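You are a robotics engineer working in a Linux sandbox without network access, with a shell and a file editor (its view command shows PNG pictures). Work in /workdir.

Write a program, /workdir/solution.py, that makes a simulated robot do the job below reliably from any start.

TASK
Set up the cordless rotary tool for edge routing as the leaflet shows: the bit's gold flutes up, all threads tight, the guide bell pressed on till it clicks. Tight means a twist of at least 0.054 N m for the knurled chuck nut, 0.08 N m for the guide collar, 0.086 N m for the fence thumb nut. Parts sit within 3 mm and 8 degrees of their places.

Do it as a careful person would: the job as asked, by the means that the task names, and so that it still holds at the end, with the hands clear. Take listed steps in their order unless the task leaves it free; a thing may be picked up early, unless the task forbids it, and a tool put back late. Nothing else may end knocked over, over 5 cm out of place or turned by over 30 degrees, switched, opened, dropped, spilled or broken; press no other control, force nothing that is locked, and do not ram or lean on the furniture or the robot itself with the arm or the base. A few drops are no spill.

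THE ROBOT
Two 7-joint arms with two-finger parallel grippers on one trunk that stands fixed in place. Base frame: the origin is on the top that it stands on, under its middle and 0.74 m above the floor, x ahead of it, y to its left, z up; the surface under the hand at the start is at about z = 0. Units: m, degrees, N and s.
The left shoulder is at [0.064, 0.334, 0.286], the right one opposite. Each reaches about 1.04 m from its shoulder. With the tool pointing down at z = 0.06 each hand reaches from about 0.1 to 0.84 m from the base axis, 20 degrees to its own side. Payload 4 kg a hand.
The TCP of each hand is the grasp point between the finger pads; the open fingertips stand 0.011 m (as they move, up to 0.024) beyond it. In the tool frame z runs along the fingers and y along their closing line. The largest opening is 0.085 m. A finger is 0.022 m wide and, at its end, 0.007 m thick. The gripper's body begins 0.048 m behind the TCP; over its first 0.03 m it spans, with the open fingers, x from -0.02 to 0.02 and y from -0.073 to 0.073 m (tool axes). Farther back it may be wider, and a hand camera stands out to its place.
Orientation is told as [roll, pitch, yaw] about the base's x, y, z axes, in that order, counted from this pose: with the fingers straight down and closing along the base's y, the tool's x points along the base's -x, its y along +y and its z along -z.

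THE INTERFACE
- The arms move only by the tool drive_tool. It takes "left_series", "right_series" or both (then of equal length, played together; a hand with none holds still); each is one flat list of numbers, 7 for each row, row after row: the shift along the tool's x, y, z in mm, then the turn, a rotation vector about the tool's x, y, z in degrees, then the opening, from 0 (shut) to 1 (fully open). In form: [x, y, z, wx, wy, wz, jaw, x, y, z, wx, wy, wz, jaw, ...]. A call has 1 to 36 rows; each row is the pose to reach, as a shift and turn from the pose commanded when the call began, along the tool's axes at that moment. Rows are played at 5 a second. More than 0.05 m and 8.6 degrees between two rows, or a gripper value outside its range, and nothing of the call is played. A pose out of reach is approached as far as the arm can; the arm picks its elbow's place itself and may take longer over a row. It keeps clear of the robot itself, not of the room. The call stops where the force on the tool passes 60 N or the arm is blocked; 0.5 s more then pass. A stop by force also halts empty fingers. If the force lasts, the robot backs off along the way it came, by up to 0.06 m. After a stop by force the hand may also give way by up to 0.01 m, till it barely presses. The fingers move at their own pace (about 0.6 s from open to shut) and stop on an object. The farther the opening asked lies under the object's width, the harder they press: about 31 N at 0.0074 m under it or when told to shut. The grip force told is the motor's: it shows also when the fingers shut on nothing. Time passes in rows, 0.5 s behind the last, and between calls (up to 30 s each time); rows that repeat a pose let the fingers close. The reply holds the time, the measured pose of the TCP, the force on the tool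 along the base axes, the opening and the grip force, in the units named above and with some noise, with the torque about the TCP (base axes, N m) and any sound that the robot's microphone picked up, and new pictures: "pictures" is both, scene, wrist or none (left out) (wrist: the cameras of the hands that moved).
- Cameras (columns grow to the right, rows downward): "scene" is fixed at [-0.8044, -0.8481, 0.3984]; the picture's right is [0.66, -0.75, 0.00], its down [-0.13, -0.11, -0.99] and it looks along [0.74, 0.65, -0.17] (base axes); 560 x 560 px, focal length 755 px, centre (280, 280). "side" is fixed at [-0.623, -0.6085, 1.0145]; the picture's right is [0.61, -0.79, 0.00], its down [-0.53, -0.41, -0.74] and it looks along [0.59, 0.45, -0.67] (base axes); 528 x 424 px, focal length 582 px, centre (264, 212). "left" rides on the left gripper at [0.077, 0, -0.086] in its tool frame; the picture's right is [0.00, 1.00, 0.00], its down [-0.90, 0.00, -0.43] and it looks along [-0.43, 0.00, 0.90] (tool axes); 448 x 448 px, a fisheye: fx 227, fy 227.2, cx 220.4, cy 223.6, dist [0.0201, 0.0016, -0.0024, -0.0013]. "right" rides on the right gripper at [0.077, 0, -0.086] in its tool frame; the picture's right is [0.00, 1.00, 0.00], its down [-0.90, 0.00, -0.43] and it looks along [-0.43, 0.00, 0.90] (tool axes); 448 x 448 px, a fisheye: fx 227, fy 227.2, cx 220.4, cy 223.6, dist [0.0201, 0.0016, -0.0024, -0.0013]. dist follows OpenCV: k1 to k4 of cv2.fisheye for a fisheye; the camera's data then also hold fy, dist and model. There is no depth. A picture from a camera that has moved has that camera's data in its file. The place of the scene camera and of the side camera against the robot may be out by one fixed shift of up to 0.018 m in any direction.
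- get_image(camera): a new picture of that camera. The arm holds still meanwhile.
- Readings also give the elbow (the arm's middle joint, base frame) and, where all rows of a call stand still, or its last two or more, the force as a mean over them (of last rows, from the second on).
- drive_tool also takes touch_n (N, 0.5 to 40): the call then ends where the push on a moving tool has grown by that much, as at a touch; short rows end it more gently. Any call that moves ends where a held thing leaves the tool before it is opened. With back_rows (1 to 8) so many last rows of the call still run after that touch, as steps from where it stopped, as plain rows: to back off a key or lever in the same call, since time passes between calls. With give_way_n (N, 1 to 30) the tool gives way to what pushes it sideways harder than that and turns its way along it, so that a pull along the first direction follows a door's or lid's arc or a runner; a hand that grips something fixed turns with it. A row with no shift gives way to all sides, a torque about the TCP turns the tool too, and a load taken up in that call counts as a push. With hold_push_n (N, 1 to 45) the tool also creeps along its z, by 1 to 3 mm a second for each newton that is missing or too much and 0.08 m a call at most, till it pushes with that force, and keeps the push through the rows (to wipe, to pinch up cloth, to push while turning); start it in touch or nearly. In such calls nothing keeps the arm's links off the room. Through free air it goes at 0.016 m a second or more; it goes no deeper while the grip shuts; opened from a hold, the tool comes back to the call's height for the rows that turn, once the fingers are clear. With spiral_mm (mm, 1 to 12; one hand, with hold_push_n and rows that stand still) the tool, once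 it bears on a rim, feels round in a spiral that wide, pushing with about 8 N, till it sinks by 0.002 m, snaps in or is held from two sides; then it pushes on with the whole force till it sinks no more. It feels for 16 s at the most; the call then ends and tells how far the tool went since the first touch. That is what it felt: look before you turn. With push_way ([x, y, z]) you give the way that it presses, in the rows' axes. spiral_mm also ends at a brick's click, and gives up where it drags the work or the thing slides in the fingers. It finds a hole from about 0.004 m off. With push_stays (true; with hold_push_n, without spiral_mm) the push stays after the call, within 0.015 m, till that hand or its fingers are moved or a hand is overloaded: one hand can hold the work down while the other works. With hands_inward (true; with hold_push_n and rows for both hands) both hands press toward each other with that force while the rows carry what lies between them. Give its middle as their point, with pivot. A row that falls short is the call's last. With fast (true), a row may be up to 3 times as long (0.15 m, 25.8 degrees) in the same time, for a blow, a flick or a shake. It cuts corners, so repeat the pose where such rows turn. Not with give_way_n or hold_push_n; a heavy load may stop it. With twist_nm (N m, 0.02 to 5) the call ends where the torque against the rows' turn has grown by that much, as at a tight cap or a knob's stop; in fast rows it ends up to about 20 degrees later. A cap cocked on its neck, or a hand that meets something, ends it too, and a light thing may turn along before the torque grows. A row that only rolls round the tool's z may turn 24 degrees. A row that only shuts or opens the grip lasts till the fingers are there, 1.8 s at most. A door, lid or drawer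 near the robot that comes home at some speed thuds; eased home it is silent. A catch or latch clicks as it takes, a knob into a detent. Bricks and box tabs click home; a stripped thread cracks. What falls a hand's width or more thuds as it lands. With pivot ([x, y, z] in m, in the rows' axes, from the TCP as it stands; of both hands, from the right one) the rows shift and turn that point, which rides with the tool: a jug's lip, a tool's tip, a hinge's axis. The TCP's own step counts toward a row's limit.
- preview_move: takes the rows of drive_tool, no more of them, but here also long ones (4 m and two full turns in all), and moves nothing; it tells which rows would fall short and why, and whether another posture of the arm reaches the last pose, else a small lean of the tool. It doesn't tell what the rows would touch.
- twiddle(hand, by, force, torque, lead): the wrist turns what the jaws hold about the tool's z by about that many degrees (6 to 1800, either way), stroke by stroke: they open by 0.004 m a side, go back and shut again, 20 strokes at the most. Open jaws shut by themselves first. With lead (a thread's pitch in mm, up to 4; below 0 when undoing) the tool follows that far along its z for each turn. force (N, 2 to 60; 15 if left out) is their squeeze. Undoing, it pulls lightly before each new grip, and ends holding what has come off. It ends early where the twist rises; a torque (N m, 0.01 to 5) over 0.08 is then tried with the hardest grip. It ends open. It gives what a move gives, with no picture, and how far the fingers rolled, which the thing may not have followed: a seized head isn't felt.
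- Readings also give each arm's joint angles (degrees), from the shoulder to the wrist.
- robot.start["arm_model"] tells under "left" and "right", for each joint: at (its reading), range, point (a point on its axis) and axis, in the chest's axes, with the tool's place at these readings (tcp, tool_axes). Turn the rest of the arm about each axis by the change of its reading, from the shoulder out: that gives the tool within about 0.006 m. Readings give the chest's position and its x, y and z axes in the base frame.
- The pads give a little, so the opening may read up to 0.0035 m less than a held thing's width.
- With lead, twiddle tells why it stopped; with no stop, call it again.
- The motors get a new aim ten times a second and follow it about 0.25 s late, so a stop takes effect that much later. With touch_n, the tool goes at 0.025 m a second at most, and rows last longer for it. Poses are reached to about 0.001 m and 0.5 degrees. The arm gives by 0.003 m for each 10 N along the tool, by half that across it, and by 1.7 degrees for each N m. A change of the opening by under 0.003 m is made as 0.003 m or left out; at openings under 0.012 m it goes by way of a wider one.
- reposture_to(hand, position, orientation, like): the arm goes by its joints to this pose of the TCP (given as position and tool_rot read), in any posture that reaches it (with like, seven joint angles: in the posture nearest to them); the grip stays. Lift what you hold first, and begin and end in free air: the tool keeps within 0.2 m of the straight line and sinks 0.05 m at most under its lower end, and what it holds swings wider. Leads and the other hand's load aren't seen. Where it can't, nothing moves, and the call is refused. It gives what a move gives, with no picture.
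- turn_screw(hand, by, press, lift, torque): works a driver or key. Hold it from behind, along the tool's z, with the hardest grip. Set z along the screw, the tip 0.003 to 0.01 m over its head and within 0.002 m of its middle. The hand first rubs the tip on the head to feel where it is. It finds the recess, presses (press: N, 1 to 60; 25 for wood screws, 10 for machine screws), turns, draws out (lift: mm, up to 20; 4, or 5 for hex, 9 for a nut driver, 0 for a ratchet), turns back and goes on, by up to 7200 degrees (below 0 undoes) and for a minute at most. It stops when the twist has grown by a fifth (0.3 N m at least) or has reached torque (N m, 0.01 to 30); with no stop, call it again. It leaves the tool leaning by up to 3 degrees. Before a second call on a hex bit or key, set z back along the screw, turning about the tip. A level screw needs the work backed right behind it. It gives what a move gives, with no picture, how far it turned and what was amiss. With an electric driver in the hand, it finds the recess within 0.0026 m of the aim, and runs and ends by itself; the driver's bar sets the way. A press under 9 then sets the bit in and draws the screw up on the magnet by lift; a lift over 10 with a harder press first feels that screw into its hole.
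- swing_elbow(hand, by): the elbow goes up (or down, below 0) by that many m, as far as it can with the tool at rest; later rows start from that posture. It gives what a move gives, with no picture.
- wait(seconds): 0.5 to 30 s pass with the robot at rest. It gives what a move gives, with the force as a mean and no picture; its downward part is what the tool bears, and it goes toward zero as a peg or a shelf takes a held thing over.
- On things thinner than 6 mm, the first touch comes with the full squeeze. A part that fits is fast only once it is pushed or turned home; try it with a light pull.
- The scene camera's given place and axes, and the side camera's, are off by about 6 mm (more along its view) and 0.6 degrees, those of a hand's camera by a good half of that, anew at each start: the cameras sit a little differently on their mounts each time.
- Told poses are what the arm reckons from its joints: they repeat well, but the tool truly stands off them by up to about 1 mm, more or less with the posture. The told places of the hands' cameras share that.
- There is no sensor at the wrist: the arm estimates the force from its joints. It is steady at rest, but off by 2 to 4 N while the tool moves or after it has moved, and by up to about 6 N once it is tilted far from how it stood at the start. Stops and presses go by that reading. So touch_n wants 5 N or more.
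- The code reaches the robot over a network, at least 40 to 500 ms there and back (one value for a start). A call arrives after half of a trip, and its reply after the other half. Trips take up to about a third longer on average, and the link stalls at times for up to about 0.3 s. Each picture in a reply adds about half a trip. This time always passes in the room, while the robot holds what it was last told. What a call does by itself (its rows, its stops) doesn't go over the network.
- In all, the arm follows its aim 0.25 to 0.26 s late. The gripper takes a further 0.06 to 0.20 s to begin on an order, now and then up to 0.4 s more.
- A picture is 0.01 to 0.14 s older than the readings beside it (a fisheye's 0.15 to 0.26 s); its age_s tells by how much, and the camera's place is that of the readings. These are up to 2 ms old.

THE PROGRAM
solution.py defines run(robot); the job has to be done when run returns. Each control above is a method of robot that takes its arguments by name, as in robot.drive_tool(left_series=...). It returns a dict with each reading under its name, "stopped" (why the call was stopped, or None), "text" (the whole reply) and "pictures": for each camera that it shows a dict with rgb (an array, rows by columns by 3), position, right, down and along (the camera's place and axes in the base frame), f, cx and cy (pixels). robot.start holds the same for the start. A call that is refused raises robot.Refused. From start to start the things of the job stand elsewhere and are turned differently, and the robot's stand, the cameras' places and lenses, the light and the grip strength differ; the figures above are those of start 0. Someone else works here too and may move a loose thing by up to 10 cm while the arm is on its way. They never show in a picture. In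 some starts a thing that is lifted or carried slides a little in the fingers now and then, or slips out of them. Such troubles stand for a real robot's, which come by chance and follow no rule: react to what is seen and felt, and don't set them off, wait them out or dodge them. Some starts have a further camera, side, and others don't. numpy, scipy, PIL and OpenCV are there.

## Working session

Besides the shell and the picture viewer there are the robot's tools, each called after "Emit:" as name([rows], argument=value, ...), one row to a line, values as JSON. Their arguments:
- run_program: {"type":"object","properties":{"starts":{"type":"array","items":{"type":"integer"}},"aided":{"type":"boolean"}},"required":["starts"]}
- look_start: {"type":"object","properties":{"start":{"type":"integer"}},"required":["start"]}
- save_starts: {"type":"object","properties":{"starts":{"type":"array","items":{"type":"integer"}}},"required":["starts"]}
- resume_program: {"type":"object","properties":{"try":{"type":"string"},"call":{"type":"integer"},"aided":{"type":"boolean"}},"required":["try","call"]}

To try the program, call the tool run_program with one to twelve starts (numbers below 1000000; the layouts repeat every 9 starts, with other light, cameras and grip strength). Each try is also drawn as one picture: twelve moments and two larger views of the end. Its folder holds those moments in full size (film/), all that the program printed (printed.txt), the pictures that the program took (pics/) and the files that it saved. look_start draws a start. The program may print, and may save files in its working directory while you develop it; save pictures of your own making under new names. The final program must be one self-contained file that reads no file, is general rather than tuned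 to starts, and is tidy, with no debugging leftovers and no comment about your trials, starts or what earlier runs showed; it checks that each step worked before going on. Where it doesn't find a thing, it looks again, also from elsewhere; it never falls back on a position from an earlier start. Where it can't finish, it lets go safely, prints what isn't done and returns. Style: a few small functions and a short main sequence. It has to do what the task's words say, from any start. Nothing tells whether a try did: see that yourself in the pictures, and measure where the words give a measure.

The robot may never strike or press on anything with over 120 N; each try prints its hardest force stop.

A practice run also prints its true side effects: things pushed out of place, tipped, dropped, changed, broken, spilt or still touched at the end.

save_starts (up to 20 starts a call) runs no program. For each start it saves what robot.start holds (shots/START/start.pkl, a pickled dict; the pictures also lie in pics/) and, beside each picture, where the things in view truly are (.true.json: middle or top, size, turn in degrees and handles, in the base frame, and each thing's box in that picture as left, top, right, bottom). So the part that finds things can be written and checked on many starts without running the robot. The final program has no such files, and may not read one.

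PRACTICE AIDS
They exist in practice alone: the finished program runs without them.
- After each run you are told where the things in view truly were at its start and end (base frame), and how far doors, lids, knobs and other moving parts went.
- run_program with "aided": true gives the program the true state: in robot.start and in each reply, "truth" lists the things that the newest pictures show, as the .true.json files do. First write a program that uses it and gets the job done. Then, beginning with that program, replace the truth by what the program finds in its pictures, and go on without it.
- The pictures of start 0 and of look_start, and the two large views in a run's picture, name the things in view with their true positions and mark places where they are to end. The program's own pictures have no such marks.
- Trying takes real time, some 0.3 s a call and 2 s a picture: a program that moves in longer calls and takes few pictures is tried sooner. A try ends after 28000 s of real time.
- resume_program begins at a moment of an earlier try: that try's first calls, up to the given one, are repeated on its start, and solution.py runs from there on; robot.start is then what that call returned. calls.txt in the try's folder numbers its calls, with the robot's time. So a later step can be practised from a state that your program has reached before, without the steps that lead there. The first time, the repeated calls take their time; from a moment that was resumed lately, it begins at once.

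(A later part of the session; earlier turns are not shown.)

```bash
cd /workdir && cat src/4_steps.py; cat dev/log.py; cat dev/build.sh
```

```text
# ---------------------------------------------------------------- finding and measuring

SURVEYS = {  # pairs of hand poses from which the top is searched, the likeliest first
    "right": [[(0.19, 0.06, TRAVEL_Z, 180), (0.19, 0.18, TRAVEL_Z, 180)],
              [(0.18, 0.10, TRAVEL_Z, 90), (0.08, 0.10, TRAVEL_Z, 120)],
              [(0.20, -0.04, TRAVEL_Z, 200), (0.20, 0.04, TRAVEL_Z, 130)]],
    "left": [[(0.09, -0.13, TRAVEL_Z, -90), (0.20, -0.13, TRAVEL_Z, -90)],
             [(0.08, -0.15, TRAVEL_Z, -170), (0.16, -0.20, TRAVEL_Z, -170)],
             [(0.22, -0.22, TRAVEL_Z, -60), (0.26, -0.27, TRAVEL_Z, -90)]]}


def survey(hand, stations):
    hand.travel(stations[0])
    views = [hand.look()]
    for station in stations[1:]:
        hand.move(station)
        views.append(hand.look())
    return views


def search(hand, part, surveys, levels, heading, turn=180):
    """A part's rough pose, standing on one of the levels, and the views that showed it."""
    for stations in surveys:
        views = survey(hand, stations)
        x, y, _ = np.mean([view.position for view in views], axis=0)
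        finds = [spot(views, part, np.r_[x, y, level + part.height, heading], 0.24, turn) for level in levels]
        pose, score = max(finds, key=lambda find: find[1])
        if score >= part.least:
            return pose, views
    raise Unfinished(f"the {part.name} is nowhere to be seen")


def measure(hand, part, guess, stations, reach=8 * MM, slack=0.7 * MM):
    """A part's exact pose, from close looks at it."""
    views = []
    for station in stations:
        hand.go(station)
        views.append(hand.look())
    if part is BIT:
        pose = cross_flutes(views, guess)
    else:
        sightings = [(view, sight(view, part, guess, reach)) for view in views]
        sightings = [sighting for sighting in sightings if sighting[1] is not None]
        pose = hand.triangulate(part, sightings, guess, slack) if len(sightings) >= min(2, len(views)) else None
    if pose is None:
        raise Unfinished(f"the {part.name} is not where it should be")
    return pose


def calibrate(hand, part, guess, height):
    """Measures a round face on the tool from five sides, which also shows how the camera sits."""
    above = placed(guess, height, hand.facing)
    stations = [shifted(above, y=0.06 * hand.sign, z=0.05)] + [shifted(above, turn=turn) for turn in (-45, 0, 45)]
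    stations.append(shifted(above, z=0.06))
    hand.travel(stations[0])
    return measure(hand, part, guess, stations, reach=14 * MM, slack=0.3 * MM)


def inspect(hand, part, guess, slack=2 * MM):
    """The pose of a part on the tool, which must be close to its place."""
    above = placed(guess, max(guess[2] + 0.035, 0.23), hand.facing)
    hand.rise(above[2])
    hand.grip(FULL_OPENING)
    for turns in ((-35, 35), (15, -50)):
        try:
            pose = measure(hand, part, guess, [shifted(above, turn=turn) for turn in turns], reach=4 * MM, slack=slack)
        except Unfinished:
            continue
        if np.linalg.norm(pose[:3] - guess[:3]) < 2.5 * MM and abs(pose[3] - guess[3]) < 6:
            return pose
    raise Unfinished(f"the {part.name} does not sit in its place")


# ---------------------------------------------------------------- keeping clear

FINGER_LENGTH = 24 * MM   # from the TCP to the shut fingertips
HAND_BULK = np.array([    # spheres [x, y, z, radius] round the hand behind its fingers, in the tool's axes
    (0, -48, -58, 26), (0, 48, -58, 26), (75, 0, -95, 24), (50, -25, -165, 26), (50, 25, -165, 26),
    (0, 0, -105, 42), (0, 0, -150, 46), (0, 0, -195, 46), (0, 0, -240, 46), (0, 0, -285, 46)]) * MM


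class Bench:
    """The fixtures, and spheres round all that the hands must stay clear of."""

    def __init__(self, shaft, rack):
        self.shaft, self.rack = shaft, rack
        self.bulk = np.empty((0, 4))
        foot = placed(shaft, z=0)
        self.add(foot, [(x, y, 26, 22) for x in (-26, 0, 26) for y in (-26, 0, 26)])
        self.add(foot, [(0, 0, z, 25) for z in range(60, 200, 20)])
        self.add(np.zeros(4), [(0, 0, 30, 52), (45, 0, 65, 28)] + [(0, 0, z, 22) for z in range(100, 400, 30)])
        self.add(np.zeros(4), [(60, y, z, 55) for y in (-332, 332) for z in range(20, 320, 40)])

    def add(self, pose, spheres):
        spheres = np.array(spheres) * MM
        self.bulk = np.vstack([self.bulk, np.c_[spheres[:, :3] @ spin(pose[3]).T + pose[:3], spheres[:, 3]]])

    def clearance(self, path, jaw):
        fingers = [(0, side * (jaw / 2 + aside), z, 0.012)
                   for side in (-1, 1) for aside, z in ((0, 0.012), (0.01, -0.02))]
        hand = np.vstack([HAND_BULK, fingers])
        poses = np.vstack([np.linspace(a, b, 8) for a, b in zip(path, path[1:])])
        centres = np.array([pose[:3] + hand[:, :3] @ tool_axes(pose).T for pose in poses])
        gaps = np.linalg.norm(centres[:, :, None] - self.bulk[:, :3], axis=3) - hand[:, 3:] - self.bulk[:, 3]
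        return gaps.min()

    def approach(self, hand, path, grip, jaw):
        """A clear route to the start of a path that ends over a grip pose, or None."""
        descent = [path[-1], grip]
        if self.clearance(descent, jaw) > 4 * MM:
            for route in hand.routes(path[0]):
                if self.clearance(route[-2:] + path, hand.jaw) > 4 * MM and hand.can_follow(route + path + [grip], jaw):
                    return route
        return None


def grip_pose(part, pose, heading, lean):
    """Where the hand stands to grip a part. When it leans, the lower corners of the fingertips reach down as far."""
    tips = pose[:3] + [0, 0, part.reach - FINGER_LENGTH + 6 * MM * np.sin(np.radians(abs(lean)))]
    return np.r_[tips - tool_axes([0, 0, 0, heading, lean]) @ [lean / 6 * MM, 0, FINGER_LENGTH], heading, lean]


def grip_choices(hand, bench, part, pose, clutter):
    """The poses in which a part can be gripped: upright before leaning, and the freest first."""
    pads = (part.width / 2 + np.arange(5, 15, 3) * MM) * [[-1], [1]]

    def cost(grip):
        room = bench.clearance([backed_off(grip, 0.12), grip], part.width + 0.01)
        return (4 * clutter.under(placed(pose, heading=grip[3]), np.arange(-12, 13, 4) * MM, pads.ravel())
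                + clutter.under(grip, np.arange(50, 101, 10) * MM, np.arange(-40, 41, 10) * MM)
                + 60 * max(0.03 - room, 0) + abs(grip[3] - hand.facing) / 180)

    for leans in ((0,), (15, -15), (25, -25), (35, -35)):
        turns = range(0, 360, 15) if not part.turns else (0, 90, 180, 270) if part is FENCE and leans[0] else (0,)
        headings = [wrapped(pose[3] + turn, hand.ahead) for turn in turns]
        headings = [heading for heading in headings
                    if abs(heading - hand.ahead) <= WRIST_TURN and (part.turns or abs(heading - hand.facing) <= 135)]
        yield from sorted((grip_pose(part, pose, *way) for way in product(headings, leans)), key=cost)[:8]


def plan_grip(hand, bench, part, pose, clutter):
    """The pose for gripping a part, the poses from which the hand looks at it first, and the route there."""
    for grip in grip_choices(hand, bench, part, pose, clutter):
        hover = backed_off(grip, max(HOVER_Z, grip[2] + 0.035))
        for turns in [(0,)] if grip[4] else [(-35, 35), (60, 0), (-60, 0), (0,)]:
            looks = [shifted(hover, turn=turn) for turn in turns]
            if all(abs(look[3] - hand.ahead) <= WRIST_TURN for look in looks):
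                route = bench.approach(hand, [*looks, hover], grip, part.width + 0.01)
                if route:
                    return grip, looks, route
    raise Unfinished(f"the {part.name} stands where the hand cannot get at it")


# ---------------------------------------------------------------- picking up and putting in

PECKS = [(0, 0), (0, 0), (0.8, 0), (-0.8, 0), (0, 0.8), (0, -0.8), (1.6, 0), (-1.6, 0),
         (0.8, 1.4), (-0.8, -1.4), (-0.8, 1.4), (0.8, -1.4), (2.4, 0), (-2.4, 0)]


@dataclass
class Hold:
    """A part in the hand."""
    part: Part
    origin: np.ndarray    # where it stood, with the hand's heading
    point: np.ndarray     # the middle of its top face, in the tool's axes
    lean: float

    def hand_at(self, pose):
        """The hand's pose that puts the part at a pose."""
        return np.r_[pose[:3] - tool_axes([*pose, self.lean]) @ self.point, pose[3], self.lean]


def held_pose(hand):
    return np.r_[hand.position + hand.axes @ hand.hold.point, hand.aim[3]]


def fits_grip(hand, part):
    return 0.75 * part.width - 1.5 * MM < hand.width < part.width + 2.5 * MM


def check_hold(hand):
    part = hand.hold.part
    view = hand.look()
    if not fits_grip(hand, part):
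        hand.hold = None
        raise Unfinished(f"the {part.name} slipped out of the fingers")
    if part is not BIT:
        return sight(view, part, held_pose(hand), 8 * MM)


def take(hand, part, pose, heading, lean):
    """Closes the fingers on a part that the hand hovers over, and lifts it a little."""
    grip = grip_pose(part, pose, heading, lean)
    hand.go(backed_off(grip, hand.aim[2]))
    hand.grip(part.width + 0.01)
    hand.go(backed_off(grip, grip[2] + 0.022))
    if not hand.play(hand.stations(hand.aim, grip, 2.5 * MM), touch_n=10) and hand.position[2] > grip[2] + 2 * MM:
        raise Unfinished(f"something is in the way beside the {part.name}")
    hand.settle(grip)
    hand.grip(0)
    if not fits_grip(hand, part):
        hand.grip(part.width + 0.01)
        raise Unfinished(f"the fingers missed the {part.name}")
    point = hand.axes.T @ (pose[:3] - hand.position) * [1, 0, 1]
    hand.hold = Hold(part, placed(pose, heading=heading), point, lean)
    check_hold(hand)
    hand.go(shifted(hand.aim, z=0.025), stride=0.005)


def carry(hand, pose):
    hand.travel(hand.hold.hand_at(pose))
    check_hold(hand)


def seat(hand, goal, entry):
    """Lowers the held part from entry above its goal until it rests there, feeling round where it catches."""
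    hold, height = hand.hold, entry + 3 * MM
    for x, y in PECKS:
        hand.settle(hold.hand_at(shifted(goal, x * MM, y * MM, height)))
        hand.lower(height + 3 * MM)
        short = held_pose(hand)[2] - goal[2]
        if short < max(1.8 * MM, 0.3 * min(entry, 0.02)):
            return
        height = short + 3 * MM
        hand.go(shifted(hand.aim, z=3 * MM))
    raise Unfinished(f"the {hold.part.name} will not go in")


def let_go(hand):
    hand.grip(hand.width + 0.01)
    hand.hold = None


def put_down(hand, pose):
    carry(hand, shifted(pose, z=0.025))
    seat(hand, pose, 0.015)
    let_go(hand)


def free_place(hand, bench, clutter):
    """A bare place on the top near the held part's own, with room all round for an upright hand."""
    hold = hand.hold
    steps = np.arange(-0.2, 0.21, 0.02)
    patch = np.linspace(-1, 1, 15) * (hold.part.width / 2 + 0.025)
    places = [placed(hold.origin + [x, y, 0, 0], z=hold.part.height) for x in steps for y in steps]
    places = [place for place in places if 0.29 < apart(place, hand.shoulder) < 0.68
              and (np.linalg.norm(bench.bulk[:, :2] - place[:2], axis=1) - bench.bulk[:, 3]).min() > 0.09]
    for place in sorted(places, key=lambda p: 10 * clutter.under(p, patch, patch) + apart(p, hold.origin))[:12]:
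        if bench.approach(hand, [hold.hand_at(shifted(place, z=0.025))], hold.hand_at(place), hand.width + 0.01):
            return place
    raise Unfinished(f"there is no room to set the {hold.part.name} down")


def pick(hand, bench, part, attempt):
    """Finds a part and takes it with the hand upright. One in a tight corner is first set down in the open."""
    surveys, levels = SURVEYS[hand.side], [0.0]
    if part in (COLLET, BIT, CHUCK_NUT):
        over = placed(bench.rack, 0.13)
        surveys = [[placed(shifted(over, x=x), heading=hand.facing) for x in (0.045, -0.025)]] + surveys
        levels = {COLLET: [RACK.height + MM], BIT: [RACK.height], CHUCK_NUT: [RACK.height, 0.0]}[part]
    surveys = surveys[attempt // 2:] + surveys[:attempt // 2]
    for _ in range(2):
        hand.rise(0.12)
        hand.grip(FULL_OPENING)
        guess, views = search(hand, part, surveys, levels, hand.facing)
        clutter = Clutter(views, guess)
        grip, looks, route = plan_grip(hand, bench, part, guess, clutter)
        hand.follow(route)
        pose = measure(hand, part, guess, looks)
        take(hand, part, pose, grip[3] + part.turns * wrapped(pose[3] - guess[3]), grip[4])
        if not grip[4]:
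            return
        put_down(hand, free_place(hand, bench, clutter))
    raise Unfinished(f"the {part.name} cannot be taken upright")


def bring(hand, bench, part, goal, entry):
    """Fetches a part and seats it at its goal; it is still held afterwards."""
    for attempt in range(6):
        try:
            pick(hand, bench, part, attempt)
            goal = goal if part.turns else placed(goal, heading=hand.facing)
            carry(hand, shifted(goal, z=entry + 0.015))
            seat(hand, goal, entry)
            return
        except Unfinished as trouble:
            print(f"Trying again: {trouble}.")
            if hand.hold:
                put_down(hand, hand.hold.origin)
    raise Unfinished(f"the {part.name} could not be put in its place")


# ---------------------------------------------------------------- the steps

def find_tool(hand):
    """Finds the tool in its stand and the rack of small parts."""
    surveys = [[(0.19, -0.08, TRAVEL_Z, 180), (0.19, 0.05, TRAVEL_Z, 180)]] + SURVEYS[hand.side]
    stand, _ = search(hand, STAND, surveys, [0.0], -90, turn=45)
    rack, _ = search(hand, RACK, SURVEYS[hand.side], [0.0], stand[3], turn=90)
    shaft = calibrate(hand, SHAFT, placed(stand, z=SHAFT.height), SHAFT.height + 0.03)
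    return Bench(shaft, rack)


def drop_in(hand, bench, part, goal, entry, shown=None):
    """Sets a part in its place, lets go, and returns its pose there."""
    bring(hand, bench, part, goal, entry)
    let_go(hand)
    return inspect(hand, shown or part, goal)


def screw_on(hand, bench, part, goal, entry, travel, lead, torque, shown=None):
    """Sets a part on its thread and screws it down by travel to its goal, until a second try finds it tight too."""
    bring(hand, bench, part, shifted(goal, z=travel), entry)
    let_go(hand)
    turned = 0
    for _ in range(8):
        hand.go(placed(goal, goal[2] + part.reach + max(travel - turned / 360 * lead * MM, 0), hand.aim[3]))
        rolled, tight = hand.twiddle(720, torque, lead)
        if tight and rolled < 15:
            return inspect(hand, shown or part, goal)
        turned += rolled
    raise Unfinished(f"the {part.name} does not come tight")


def press_on_bell(hand, bench, goal):
    """Sets the bell on the collar and presses its ring down with both fingertips until it clicks."""
    hand.sounds.clear()
    bring(hand, bench, BELL, shifted(goal, z=MM), 0.06)
    let_go(hand)
    hand.rise(goal[2] + 0.03)
    hand.grip(0.041)
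    hand.settle(shifted(goal, z=0.028))
    for _ in range(20):
        if re.search("snap|click", " ".join(hand.sounds)):
            bench.add(goal, [(x, y, 5, 20) for x in (-10, 15, 40) for y in (-14, 14)])
            return inspect(hand, BELL, goal)
        if hand.push > 52:
            break
        hand.move(shifted(hand.aim, z=-2 * MM))
    raise Unfinished("the bell does not click")


def take_places(left, right):
    """Draws both hands back from the window, parks the left arm and readies the right."""
    for hand in (left, right):
        hand.rise(0.45)
        hand.go(np.r_[0.25, hand.aim[1:4]])
    left.go([0.23, 0.16, 0.42, -130])
    left.make_ready()
    left.park()
    right.make_ready()


def change_arms(left, right):
    right.rise(0.35)
    right.go([0.23, -0.16, 0.42, 130])
    right.park()
    left.go([0.06, 0.57, 0.42, 0])
    left.make_ready()


def assemble(left, right):
    """Does the leaflet's steps; yields each one's name before it begins."""
    yield "finding the tool"
    take_places(left, right)
    bench = find_tool(right)
    shaft = bench.shaft
    yield "collet"
    collet = drop_in(right, bench, COLLET, shifted(shaft, z=8 * MM), entry=12 * MM)
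    yield "bit"
    tip = drop_in(right, bench, BIT, placed(collet, shaft[2] + 45 * MM), entry=21 * MM)
    yield "chuck nut"
    nut = screw_on(right, bench, CHUCK_NUT, placed((tip + shaft) / 2, shaft[2] + 13 * MM), entry=52 * MM,
                   travel=2.2 * MM, lead=0.8, torque=0.1, shown=CHUCK_TOP)
    yield "guide collar"
    screw_on(right, bench, COLLAR, placed(nut, shaft[2] + 7.5 * MM), entry=67 * MM,
             travel=3.5 * MM, lead=2, torque=0.15)
    yield "guide bell"
    change_arms(left, right)
    nut = calibrate(left, CHUCK_TOP, placed(nut, shaft[2] + 13 * MM), shaft[2] + 0.065)
    bell = press_on_bell(left, bench, shifted(nut, z=26.5 * MM))
    yield "fence"
    drop_in(left, bench, FENCE, shifted(bell, x=32 * MM, z=10 * MM), entry=19 * MM, shown=FENCE_TOP)
    for name, y in (("first thumb nut", 20 * MM), ("second thumb nut", -20 * MM)):
        yield name
        screw_on(left, bench, THUMB_NUT, shifted(bell, 45 * MM, y, 24 * MM), entry=6 * MM,
                 travel=3.6 * MM, lead=0.7, torque=0.15)


def run(robot):
    left, right = Hand(robot, "left"), Hand(robot, "right")
    step = None
    try:
        for step in assemble(left, right):
            print(f"Step: {step}")
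        print("Done: the tool is set up for edge routing.")
    except (Unfinished, robot.Refused) as trouble:
        print(f"Not done: {step}, and the steps after it ({trouble}).")
    for hand in (left, right):
        hand.move(backed_off(hand.aim, 0.35))


import pickle as _pk, time as _time
import builtins as _b
_LOG=open('log.txt','a',buffering=1)
def print(*a,**k):
    _b.print(*a,file=_LOG)
    if a and str(a[0]).startswith(('Done','Not done')): _b.print(*a)
np.set_printoptions(precision=2,suppress=True,linewidth=260)
def _mm(p): return None if p is None else np.array(p,float)*([1e3]*3+[1]*(len(p)-3))
_N=[0]; _TRUTH={}; _HANDS=[]; _BENCH=[None]
class _Robot:
    def __init__(s,r): s._r=r; s.start=r.start; s.Refused=r.Refused
    def __getattr__(s,n):
        f=getattr(s._r,n)
        def g(**k):
            _N[0]+=1; r=f(**k)
            if n=='get_image': _note(r)
            if n=='preview_move': s.preview=r['text']
            return r
        return g
def _note(r):
    tr=r.get('truth')
    if not tr: return
    if isinstance(tr,dict): tr=tr.get('things',tr)
    held=[h for h in _HANDS if h.hold]
    for t in tr:
        c=np.array(t['centre']); key=t['name']; old=_TRUTH.setdefault(key,[])
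        if held and held[0].hold.part.name in key and np.linalg.norm(c-held[0].position)<0.07:
            h=held[0]; print('    TRUE in hand',key,h.axes.T@(c-h.position)*1e3,'tilt',t['tilt'],'yaw',t['yaw']-h.aim[3],'w',h.width)
        elif not any(np.linalg.norm(c-o)<0.0012 for o in old):
            if old and not ('thumb' in key and len(old)==1): print('    TRUE moved',key,c*1e3,'yaw',t['yaw'],'tilt',t['tilt'])
            old.append(c)
_read=Hand.read
def _r(self,reply):
    _read(self,reply); self.reply=reply; self.q=reply[self.side+'_joint angles']; self.force=reply[self.side+'_contact_force']
    if self not in _HANDS: _HANDS.append(self)
    x=[l for l in reply['text'].split('\n') if l and not l.startswith(('left_','right_','chest','t:','left joints','right joints','truth'))]
    if x and hasattr(self,'aim'): print('    ! #%d t=%.0f'%(_N[0],reply['t']),self.side[0],_mm(self.position),self.force,'w',self.width,' | '.join(x).replace('the force on the tool changed by as much as was asked; the commanded pose now lies on the row\'s line, as far along as the tool got','touch')[:230])
Hand.read=_r
def _wrap(owner,name,show):
    f=getattr(owner,name) if not isinstance(owner,dict) else owner[name]
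    def g(*a,**k):
        r=f(*a,**k); show(r,*a,**k); return r
    if isinstance(owner,dict): owner[name]=g
    else: setattr(owner,name,g)
G=globals()
_wrap(G,'spot',lambda r,v,p,g,reach,turn=0:print('    spot #%d'%_N[0],p.name,len(v),_mm(r[0]),'%.2f'%r[1]))
_wrap(G,'cross_flutes',lambda r,v,g:print('    flutes',_mm(r),'guess',_mm(g)))
_wrap(Hand,'triangulate',lambda r,h,p,s,g,sl:print('  tri',p.name,_mm(r),'guess',_mm(g),'mount',h.mount[:3]*1e3,np.degrees(h.mount[3:]),'each',*[_mm(x[1]) for x in s[:2]]))
_wrap(Hand,'settle',lambda r,h,pose:print('  settle #%d'%_N[0],_mm(pose),'miss',(h.position-pose[:3])*1e3,'q',np.round(h.q).astype(int)))
_wrap(Hand,'lower',lambda r,h,d:print('  lower',_mm(h.position),h.force,'top',_mm(held_pose(h)) if h.hold else ''))
_wrap(Hand,'move',lambda r,h,pose,*a,**k:r or print('  SHORT',_mm(pose),_mm(h.position),h.q))
_wrap(Hand,'can_follow',lambda r,h,path,jaw:r or print('    cannot follow',_mm(path[-1]),'z',[round(p[2],2) for p in path[:4]],h.robot.preview[28:130]))
_wrap(G,'plan_grip',lambda r,h,b,p,*a:print('  plan',p.name,_mm(r[0]),[float(l[3]) for l in r[1]]))
_wrap(G,'free_place',lambda r,*a:print('  free place',_mm(r)))
_wrap(G,'check_hold',lambda r,h:print('  in hand #%d'%_N[0],h.hold.part.name,None if r is None else np.r_[h.axes.T@(r[:3]-held_pose(h)[:3])*1e3,r[3]-h.aim[3]],'point',h.hold.point*1e3,'w',h.width))
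_wrap(G,'find_tool',lambda r,h:_BENCH.__setitem__(0,r))
_wrap(Hand,'grip',lambda r,h,o:o or print('  shut',h.width))
def _save(name,*objs):
    _pk.dump([{k:v for k,v in o.__dict__.items() if k not in('robot','reply')} if isinstance(o,(Hand,Bench)) else o for o in objs],open(name+'.state','wb'))
def _load(f,*objs):
    s=_pk.load(open(f,'rb'))
    for h,d in zip(objs,s): h.__dict__.update(d)
    return s[len(objs):]
_as=assemble
def assemble(l,r):
    for s in _as(l,r):
        print('== #%d t'%_N[0],max(l.reply['t'],r.reply['t']),'real',round(_time.time()-_T0))
        if _BENCH[0]: _save('s%d'%_N[0],l,r,_BENCH[0])
        yield s
_T0=_time.time()
_run=run
def run(robot):
    _run(_Robot(robot))
#!/bin/bash
cd /workdir; cat src/[0-9]_*.py > solution.py; for f in "$@"; do cat $f >> solution.py; done; python3 -c "import ast;ast.parse(open('solution.py').read())"
```

```bash
cd /workdir && ls runs | tail -50 | tr '\n' ' '; echo; ls runs/017_start21 runs/017_start21/film | head -60 | tr '\n' ' '; cat dev/exp.py; cat dev/view.py; nproc; free -g
```

```text
002_start0 003_start17 004_start17 005_start7 006_start7 007_start4 007_start7 008_start17 009_start17 010_start17 011_start17 012_start17 013_start17 014_start17 015_start2 015_start4 015_start6 015_start7 016_start2 017_start18 017_start19 017_start20 017_start21 017_start22 017_start23 017_start24 017_start25 017_start26 018_start21 019_start20 020_start24 021_start20 022_start20 023_start20 023_start21 023_start25 023_start27 023_start28 023_start29 023_start30 023_start32 023_start33 023_start34 023_start35 023_start36 024_start20 025_start20 
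runs/017_start21: calls.txt film film.png pics printed.txt s139.state s195.state s247.state s41.state s90.state solution.py  runs/017_start21/film: 00_0s.png 01_35s.png 02_70s.png 03_92s.png 04_119s.png 05_148s.png 06_207s.png 07_297s.png 08_396s.png 09_550s.png 10_755s.png 11_875s.png 

def run(robot):
    robot=_Robot(robot)
    left, right = Hand(robot, "left"), Hand(robot, "right")
    h=right; h.jaw=0.017
    h.rise(0.09)
    g=grip_pose(PART,np.array(TOP),HEAD,LEAN); g[2]+=DZ
    h.go(backed_off(g,0.09)); h.grip(PART.width+0.01); h.go(g,0.01); h.settle(g)
    h.grip(JAW)
    last=[None]
    def tr(i):
        r=robot._r.get_image(camera=h.side); t=r['truth']; t=t.get('things',t) if isinstance(t,dict) else t
        t=min(t,key=lambda t:np.linalg.norm(t['centre']-h.position))
        v=np.r_[h.axes.T@(t['centre']-h.position)*1e3,t['tilt'],wrapped(t['yaw']-h.aim[3]),h.width*1e3]
        if last[0] is None or (np.abs(v-last[0])>[1.3,1.3,1.3,1.5,2.5,0.15]).any():
            print('EV',t['name'],i,h.reply['t'],_mm(h.position),v,h.reply[h.side+'_grasp_force']); last[0]=v
    tr(-1)
    p0=h.aim.copy(); A=placed(p0,z=0.29); B=A+[-0.03,-0.13,0,0,0]
    for i,p in enumerate([shifted(p0,z=0.025),placed(p0,z=0.17),A,B,A,B]):
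      for s in h.stations(h.aim,p,0.025 if i in (0,2,3) else 0.15):
        h.move(s,stride=0.005 if i==0 else 0.03); tr(i)
        if h.width<0.6*PART.width: return
    print('EV survived')
PART,TOP,HEAD,LEAN,DZ,JAW=CHUCK_NUT,(.153,.166,.034,0),180,0,0.003,0
import sys,pickle,numpy as np,cv2
def load(f):
    if f.endswith('.pkl'): return pickle.load(open(f,'rb'))['pic']['rgb'][:,:,::-1].copy()
    return cv2.imread(f)
def bright(im,g=0.6):
    return (255*(im/255.)**g).astype(np.uint8)
if __name__=='__main__':
    out=sys.argv[1]; cols=int(sys.argv[2]); sc=float(sys.argv[3]); crop=eval(sys.argv[4]); flip=int(sys.argv[5])
    ims=[]
    for f in sys.argv[6:]:
        im=bright(load(f))
        if crop: im=im[crop[1]:crop[3],crop[0]:crop[2]]
        im=cv2.resize(im,None,fx=sc,fy=sc,interpolation=cv2.INTER_CUBIC)
        if flip: im=im[::-1,::-1].copy()
        cv2.putText(im,f.split('/')[-1][:-4],(4,14),0,0.5,(0,0,255),1)
        ims.append(im)
    while len(ims)%cols: ims.append(ims[0]*0)
    cv2.imwrite(out,np.vstack([np.hstack(ims[i:i+cols]) for i in range(0,len(ims),cols)]))
2
               total        used        free      shared  buff/cache   available
Mem:               3           0           3           0           0           3
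Swap:              0           0           0
```

View /workdir/start0/pics/000_side.png

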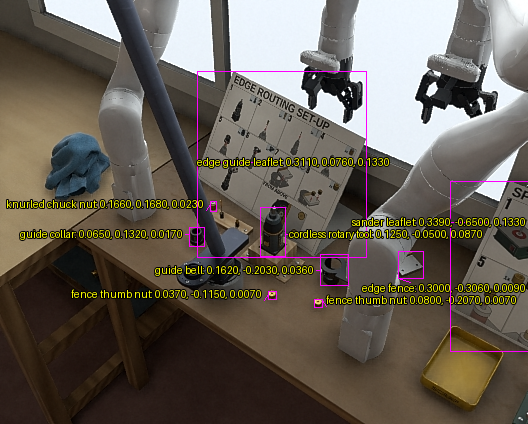

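```bash
cd /workdir && for s in 18 19 20 21 22 23 24 25 26; do echo "=== $s"; grep -E "TRUE in hand|Trying|Not done|Done|left the tool|thud|heard" runs/017_start$s/printed.txt | cut -c1-170 | head -40; done | head -260
```

```text
=== 18
    TRUE in hand collet [-0.01 -0.   26.5 ] tilt 0 yaw -270.0 w 0.0072
    TRUE in hand collet [ 0.2 -0.5 27.3] tilt 0 yaw -270.0 w 0.0072
    TRUE in hand fluted trimming bit [ 0.11  0.2  21.3 ] tilt 0 yaw -270.0 w 0.0032
    TRUE in hand fluted trimming bit [ 0.91 -0.2  21.2 ] tilt 0 yaw -270.0 w 0.0032
    TRUE in hand knurled chuck nut [ 0.17  0.67 23.8 ] tilt 0 yaw -150.0 w 0.0144
    TRUE in hand knurled chuck nut [-0.23  0.04 24.3 ] tilt 1 yaw -151.0 w 0.0144
    TRUE in hand guide collar [-0.46 -0.2  23.1 ] tilt 0 yaw -237.0 w 0.0288
    TRUE in hand guide collar [-0.36  0.2  23.7 ] tilt 0 yaw -237.0 w 0.0288
    TRUE in hand guide bell [13.87 -0.18 26.43] tilt 0 yaw 0.8689075199753802 w 0.058
    TRUE in hand guide bell [13.45  0.17 26.88] tilt 1 yaw 1.0 w 0.058
    ! #329 t=655 l [125.4 -50.4 228.9] [-0.5, 4.0, 26.3] w 0.0385 heard: snap
    ! #330 t=656 l [126.3 -50.  240.8] [2.0, -4.3, 0.2] w 0.041 stopped in row 1 (left hand): the held thing left the tool; the commanded pose is now the measured one
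    TRUE in hand edge fence [-0.4   0.52 13.  ] tilt 0 yaw -0.039178712420323336 w 0.058
    TRUE in hand edge fence [-0.15 -0.05 13.8 ] tilt 0 yaw 0.045089404511486464 w 0.058
    TRUE in hand fence thumb nut [ 0.25 -0.85 20.2 ] tilt 0 yaw -113.0 w 0.0148
    TRUE in hand fence thumb nut [ 0.13  0.2  19.8 ] tilt 0 yaw 246.0 w 0.0148
    TRUE in hand fence thumb nut [ 0.02  0.69 20.  ] tilt 0 yaw -2.0 w 0.0158
    TRUE in hand fence thumb nut [ 0.5   0.53 20.5 ] tilt 0 yaw -3.0 w 0.0158
    TRUE in hand fence thumb nut [  0.5  -39.56  46.36] tilt 0 yaw 233.0 w 0.0158
Done: the tool is set up for edge routing.
=== 19
    TRUE in hand collet [ 0.7  -1.75 26.7 ] tilt 1 yaw -270.0 w 0.0071
    TRUE in hand collet [ 0.9  -0.55 27.1 ] tilt 1 yaw -270.0 w 0.0071
    TRUE in hand fluted trimming bit [ 1.04 -0.92 21.39] tilt 0 yaw -285.0 w 0.0031
    TRUE in hand fluted trimming bit [ 0.87 -1.1  21.6 ] tilt 0 yaw -285.0 w 0.0031
    TRUE in hand knurled chuck nut [-0.91 -0.99 24.2 ] tilt 0 yaw -200.0 w 0.0139
    TRUE in hand knurled chuck nut [ 0.24 -1.44 24.4 ] tilt 1 yaw -200.0 w 0.0139
    TRUE in hand guide collar [ 0.51 -1.86 23.91] tilt 0 yaw -299.0 w 0.0291
    TRUE in hand guide collar [ 0.46 -0.46 24.1 ] tilt 0 yaw -299.0 w 0.0291
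    TRUE in hand guide bell [13.42  0.2  27.45] tilt 0 yaw -0.319859470077688 w 0.058
    TRUE in hand guide bell [13.4  -0.38 27.05] tilt 0 yaw 0.0 w 0.058
    ! #331 t=666 l [124.9 -50.1 228.4] [0.2, 4.2, 18.8] w 0.0431 heard: snap
    ! #332 t=667 l [125.6 -49.6 243. ] [1.3, 0.7, -1.5] w 0.0409 stopped in row 1 (left hand): the held thing left the tool; the commanded pose is now the measured one
Trying again: the fingers missed the fence.
    TRUE in hand edge fence [-0.24 -0.36 12.7 ] tilt 0 yaw 0.100290620276553 w 0.058
    TRUE in hand edge fence [ 0.22 -0.15 12.9 ] tilt 0 yaw 0.27736637258720975 w 0.058
    TRUE in hand fence thumb nut [ 0.5   0.06 20.8 ] tilt 0 yaw 2.0 w 0.0161
    TRUE in hand fence thumb nut [ 0.16 -0.36 20.9 ] tilt 0 yaw 2.0 w 0.0161
    TRUE in hand fence thumb nut [ 0.7   0.43 19.9 ] tilt 0 yaw 121.0 w 0.0155
    TRUE in hand fence thumb nut [ 0.67 -0.23 19.2 ] tilt 0 yaw 121.0 w 0.0155
    TRUE in hand fence thumb nut [ -0.38 -39.28  45.13] tilt 0 yaw -8.0 w 0.0155
Done: the tool is set up for edge routing.
=== 20
    TRUE in hand collet [-0.1   0.19 26.1 ] tilt 1 yaw -270.0 w 0.0072
    ! #74 t=105 r [129.2 -32.  288. ] [0.2, -0.8, 0.1] w 0.0 heard: thud | stopped in row 5 (right hand): the held thing left the tool; the commanded pose is now the meas
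Trying again: the collet slipped out of the fingers.
Trying again: the collet is nowhere to be seen.
Trying again: the collet is nowhere to be seen.
Trying again: the collet is nowhere to be seen.
Trying again: the collet is nowhere to be seen.
Trying again: the collet is nowhere to be seen.
Not done: collet, and the steps after it (the collet could not be put in its place).
=== 21
    TRUE in hand collet [-0.    0.35 27.  ] tilt 1 yaw -270.0 w 0.0071
    TRUE in hand collet [-0.55 -0.35 27.6 ] tilt 1 yaw -270.0 w 0.0071
    TRUE in hand fluted trimming bit [ 0.57  0.53 21.1 ] tilt 0 yaw -270.0 w 0.0032
    TRUE in hand fluted trimming bit [-0.03  0.56 21.2 ] tilt 0 yaw -312.0 w 0.0032
    TRUE in hand knurled chuck nut [ 0.74  0.6  24.5 ] tilt 0 yaw -274.0 w 0.0147
    TRUE in hand knurled chuck nut [ 1.04  0.5  24.8 ] tilt 0 yaw -274.0 w 0.0147
    TRUE in hand guide collar [-0.65  0.31 22.9 ] tilt 0 yaw -281.0 w 0.0297
    TRUE in hand guide collar [-0.24 -0.28 23.9 ] tilt 0 yaw -281.0 w 0.0297
    TRUE in hand guide bell [13.6   0.53 24.08] tilt 0 yaw -0.3186983669287997 w 0.0575
    ! #299 t=566 l [ 134.  -168.1   92.9] [-0.3, -1.2, 1.0] w 0.0 stopped in row 5 (left hand): the held thing left the tool; the commanded pose is now the measured one
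    ! #302 t=568 l [ 134.4 -165.6  157.8] [-1.2, 0.7, -1.7] w 0.0 stopped in row 3 (left hand): the held thing left the tool; the commanded pose is now the measured one
Trying again: the guide bell slipped out of the fingers.
Trying again: the guide bell is nowhere to be seen.
Trying again: the guide bell is not where it should be.
    TRUE in hand guide bell [-1.18  0.79 33.1 ] tilt 52 yaw -3.571084230579743 w 0.058
    TRUE in hand guide bell [-1.4 -0.1 33.1] tilt 52 yaw -3.0 w 0.058
Trying again: the guide bell will not go in.
    TRUE in hand guide bell [-1.64 -0.25 33.7 ] tilt 53 yaw -3.571084230579743 w 0.058
Trying again: the guide bell is not where it should be.
Trying again: the guide bell is not where it should be.
Not done: guide bell, and the steps after it (the guide bell could not be put in its place).
=== 22
    TRUE in hand collet [ 0.35  0.5  27.3 ] tilt 0 yaw -270.0 w 0.0073
    TRUE in hand collet [ 1.05  0.5  27.7 ] tilt 0 yaw -270.0 w 0.0073
    TRUE in hand fluted trimming bit [ 0.18  0.67 21.3 ] tilt 0 yaw -241.0 w 0.0031
    TRUE in hand fluted trimming bit [ 0.13 -0.44 20.7 ] tilt 0 yaw -251.0 w 0.0029
    TRUE in hand knurled chuck nut [ 0.54  0.64 24.6 ] tilt 0 yaw -286.0 w 0.0143
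    TRUE in hand knurled chuck nut [ 0.44  0.01 24.9 ] tilt 0 yaw -286.0 w 0.0143
    TRUE in hand guide collar [ 0.18  0.84 23.1 ] tilt 0 yaw -276.0 w 0.0291
    TRUE in hand guide collar [-0.24  0.06 23.4 ] tilt 0 yaw -276.0 w 0.0291
    TRUE in hand guide bell [13.45  0.17 27.47] tilt 0 yaw 0.15371819882216187 w 0.058
    TRUE in hand guide bell [13.11  0.73 26.89] tilt 0 yaw 0.0 w 0.058
    ! #339 t=734 l [125.1  -1.1 228.7] [-2.5, 5.9, 30.9] w 0.0395 heard: snap
    ! #340 t=735 l [124.8  -0.7 243.1] [-0.9, -0.8, -0.8] w 0.0411 stopped in row 1 (left hand): the held thing left the tool; the commanded pose is now the measured one
    TRUE in hand edge fence [-0.41 -0.04 12.5 ] tilt 0 yaw 0.12766396692421722 w 0.058
    TRUE in hand edge fence [-0.4  -0.04 12.9 ] tilt 0 yaw 0.1340818529957346 w 0.058
    TRUE in hand fence thumb nut [ 0.43  0.2  19.5 ] tilt 0 yaw -25.0 w 0.0151
    TRUE in hand fence thumb nut [-41.56  -5.87  19.57] tilt 0 yaw 9.0 w 0.0151
    TRUE in hand fence thumb nut [ 0.13  0.5  19.2 ] tilt 0 yaw -25.0 w 0.0148
    TRUE in hand fence thumb nut [-0.14 -0.07 20.9 ] tilt 0 yaw 9.0 w 0.0156
    TRUE in hand fence thumb nut [ -0.48 -39.56  46.46] tilt 0 yaw -41.0 w 0.0156
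    TRUE in hand fence thumb nut [-0.44 -0.47 20.6 ] tilt 0 yaw 9.0 w 0.0156
Not done: second thumb nut, and the steps after it (the thumb nut does not sit in its place).
=== 23
    TRUE in hand collet [-0.3   0.45 27.7 ] tilt 1 yaw -270.0 w 0.0072
    TRUE in hand collet [-0.9   0.65 27.9 ] tilt 1 yaw -270.0 w 0.0072
    TRUE in hand fluted trimming bit [ 0.16  0.36 21.8 ] tilt 0 yaw -270.0 w 0.0032
    TRUE in hand fluted trimming bit [-0.24  0.26 21.4 ] tilt 0 yaw -270.0 w 0.0032
    TRUE in hand knurled chuck nut [ 0.15 -0.34 24.6 ] tilt 0 yaw -178.0 w 0.0148
    TRUE in hand knurled chuck nut [ 0.36  0.28 24.8 ] tilt 0 yaw -178.0 w 0.0148
    TRUE in hand guide collar [-0.1   0.56 23.2 ] tilt 0 yaw -294.0 w 0.0296
    TRUE in hand guide collar [-0.6  -0.24 23.4 ] tilt 0 yaw -294.0 w 0.0296
    TRUE in hand guide bell [13.57  0.09 26.45] tilt 0 yaw 1.113107971354168 w 0.058
    TRUE in hand guide bell [13.89 -0.15 26.65] tilt 0 yaw 1.0 w 0.058
    ! #322 t=619 l [125.  -50.2 228.9] [-1.1, 3.3, 27.2] w 0.0396 heard: snap
    TRUE in hand edge fence [-1.14 -0.18 12.71] tilt 0 yaw 0.3518590827909236 w 0.058
    TRUE in hand edge fence [-0.47 -0.41 13.5 ] tilt 0 yaw 0.17006805093561184 w 0.058
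    TRUE in hand fence thumb nut [-0.06 -0.27 20.3 ] tilt 0 yaw -21.0 w 0.0148
    TRUE in hand fence thumb nut [-23.86 -38.4   20.21] tilt 0 yaw -5.0 w 0.0148
    TRUE in hand fence thumb nut [ 0.24 -0.27 20.8 ] tilt 0 yaw -21.0 w 0.0148
    TRUE in hand fence thumb nut [ 2.1  -0.03 21.38] tilt 0 yaw 40.0 w 0.016
    TRUE in hand fence thumb nut [ 2.81  0.01 20.88] tilt 0 yaw 40.0 w 0.016
    TRUE in hand fence thumb nut [ 0.83 -0.07 19.9 ] tilt 0 yaw -6.0 w 0.016
    TRUE in hand fence thumb nut [ -0.31 -39.46  44.86] tilt 0 yaw -49.0 w 0.016
    TRUE in hand fence thumb nut [-0.1  -0.37 20.  ] tilt 0 yaw -6.0 w 0.016
Done: the tool is set up for edge routing.
=== 24
    TRUE in hand collet [ 0.16 -0.25 27.4 ] tilt 0 yaw -270.0 w 0.007
    TRUE in hand collet [ 0.45 -0.65 27.9 ] tilt 0 yaw -270.0 w 0.007
    TRUE in hand fluted trimming bit [ 0.44 -0.38 21.7 ] tilt 0 yaw -284.0 w 0.0031
    TRUE in hand fluted trimming bit [-0.02  0.26 34.8 ] tilt 0 yaw -288.0 w 0.0027
Trying again: the bit will not go in.
    TRUE in hand fluted trimming bit [ 0.65 -0.17 33.81] tilt 1 yaw -288.0 w 0.0027
Not done: bit, and the steps after it (the bit will not go in).
=== 25
    TRUE in hand collet [ 0.05  0.3  25.9 ] tilt 1 yaw -270.0 w 0.0073
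    TRUE in hand collet [-0.25 -0.01 25.8 ] tilt 0 yaw -270.0 w 0.0073
    TRUE in hand fluted trimming bit [-0.11  0.64 20.2 ] tilt 0 yaw -270.0 w 0.0033
    TRUE in hand fluted trimming bit [ 0.2  0.4 19.6] tilt 0 yaw -218.0 w 0.0026
    TRUE in hand knurled chuck nut [ 0.58 -0.62 23.1 ] tilt 0 yaw -179.0 w 0.0149
    TRUE in hand knurled chuck nut [ 1.32  0.34 22.9 ] tilt 0 yaw -143.0 w 0.0149
Trying again: the fingers missed the guide collar.
    TRUE in hand guide collar [ 0.88  0.45 24.1 ] tilt 0 yaw -311.0 w 0.029
    TRUE in hand guide collar [ 0.2   0.22 24.5 ] tilt 0 yaw -310.0 w 0.029
    TRUE in hand guide bell [13.49 -0.31 26.25] tilt 0 yaw 0.822714676383498 w 0.0581
    TRUE in hand guide bell [12.31 -0.79 25.64] tilt 3 yaw 0.0 w 0.0578
    ! #361 t=634 l [126.1 -51.2 227.4] [1.4, 2.1, 29.4] w 0.0446 heard: snap
    ! #362 t=635 l [124.9 -49.4 241.5] [0.5, -1.2, -1.1] w 0.0409 stopped in row 1 (left hand): the held thing left the tool; the commanded pose is now the measured one
    TRUE in hand edge fence [-1.04 -0.1  13.  ] tilt 0 yaw 0.058369451235563474 w 0.0581
    TRUE in hand edge fence [-1.55 -0.52 14.89] tilt 4 yaw 0.1723469781590552 w 0.0581
    TRUE in hand fence thumb nut [ 1.83  0.7  21.34] tilt 0 yaw 159.0 w 0.0149
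    TRUE in hand fence thumb nut [ 1.25  0.08 21.61] tilt 1 yaw 159.0 w 0.0149
    TRUE in hand fence thumb nut [-0.05  0.19 19.6 ] tilt 0 yaw 59.0 w 0.0155
    TRUE in hand fence thumb nut [ 0.26 -0.4  20.2 ] tilt 0 yaw 59.0 w 0.0155
    TRUE in hand fence thumb nut [ 1.17 -0.41 20.59] tilt 0 yaw -67.0 w 0.0149
    ! #544 t=1050 l [  36.6 -149.6  290.5] [-0.6, 0.1, 0.8] w 0.0 heard: thud | stopped in row 6 (left hand): the held thing left the tool; the commanded pose is now the 
    ! #545 t=1052 l [104.1 -95.5 290.3] [-0.3, -1.1, -0.1] w 0.0 heard: thud, thud
    TRUE in hand fence thumb nut [ -0.98 -40.9   47.2 ] tilt 0 yaw 54.0 w 0.0
Trying again: the thumb nut slipped out of the fingers.
Trying again: the thumb nut is nowhere to be seen.
Trying again: the thumb nut is nowhere to be seen.
Trying again: the thumb nut is nowhere to be seen.
Trying again: the thumb nut is nowhere to be seen.
Trying again: the thumb nut is nowhere to be seen.
Not done: second thumb nut, and the steps after it (the thumb nut could not be put in its place).
=== 26
    TRUE in hand collet [-0.35  0.54 26.5 ] tilt 2 yaw -270.0 w 0.0071
    TRUE in hand collet [-0.05  0.15 27.  ] tilt 1 yaw -270.0 w 0.0071
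    TRUE in hand fluted trimming bit [-0.17  0.63 21.  ] tilt 0 yaw -270.0 w 0.0032
    TRUE in hand fluted trimming bit [-0.46 -0.04 21.3 ] tilt 0 yaw -270.0 w 0.0032
    TRUE in hand knurled chuck nut [-0.2   0.44 24.1 ] tilt 0 yaw -271.0 w 0.0147
    TRUE in hand knurled chuck nut [-0.6   0.34 24.2 ] tilt 0 yaw -271.0 w 0.0147
    TRUE in hand guide collar [-0.6  -0.16 23.8 ] tilt 0 yaw -145.0 w 0.0299
    TRUE in hand guide collar [-0.36  0.12 24.  ] tilt 0 yaw -146.0 w 0.0299
    TRUE in hand guide bell [12.99  0.73 27.42] tilt 0 yaw 0.8605350304867727 w 0.058
    TRUE in hand guide bell [13.3   0.25 27.35] tilt 0 yaw 0.0 w 0.058
    ! #332 t=701 l [126.3 -51.4 228.7] [-3.2, 8.6, 43.0] w 0.0407 heard: snap
    ! #333 t=702 l [126.5 -50.4 242.1] [-0.5, -0.1, -1.1] w 0.0423 stopped in row 2 (left hand): the held thing left the tool; the commanded pose is now the measured one
    TRUE in hand edge fence [ 0.49  0.41 12.8 ] tilt 0 yaw -0.23435640849470474 w 0.058
    TRUE in hand edge fence [ 0.2   0.62 13.3 ] tilt 0 yaw -0.114777092565987 w 0.058
    TRUE in hand fence thumb nut [-0.39  0.18 20.3 ] tilt 0 yaw -64.0 w 0.0152
    TRUE in hand fence thumb nut [ 0.27 -0.16 20.3 ] tilt 0 yaw -64.0 w 0.0152
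    TRUE in hand fence thumb nut [-0.17  0.53 20.7 ] tilt 0 yaw -22.0 w 0.0147
    TRUE in hand fence thumb nut [ -1.17 -39.77  47.66] tilt 0 yaw 266.0 w 0.0147
    TRUE in hand fence thumb nut [ 0.93  0.33 20.8 ] tilt 0 yaw -22.0 w 0.0147
Done: the tool is set up for edge routing.
```

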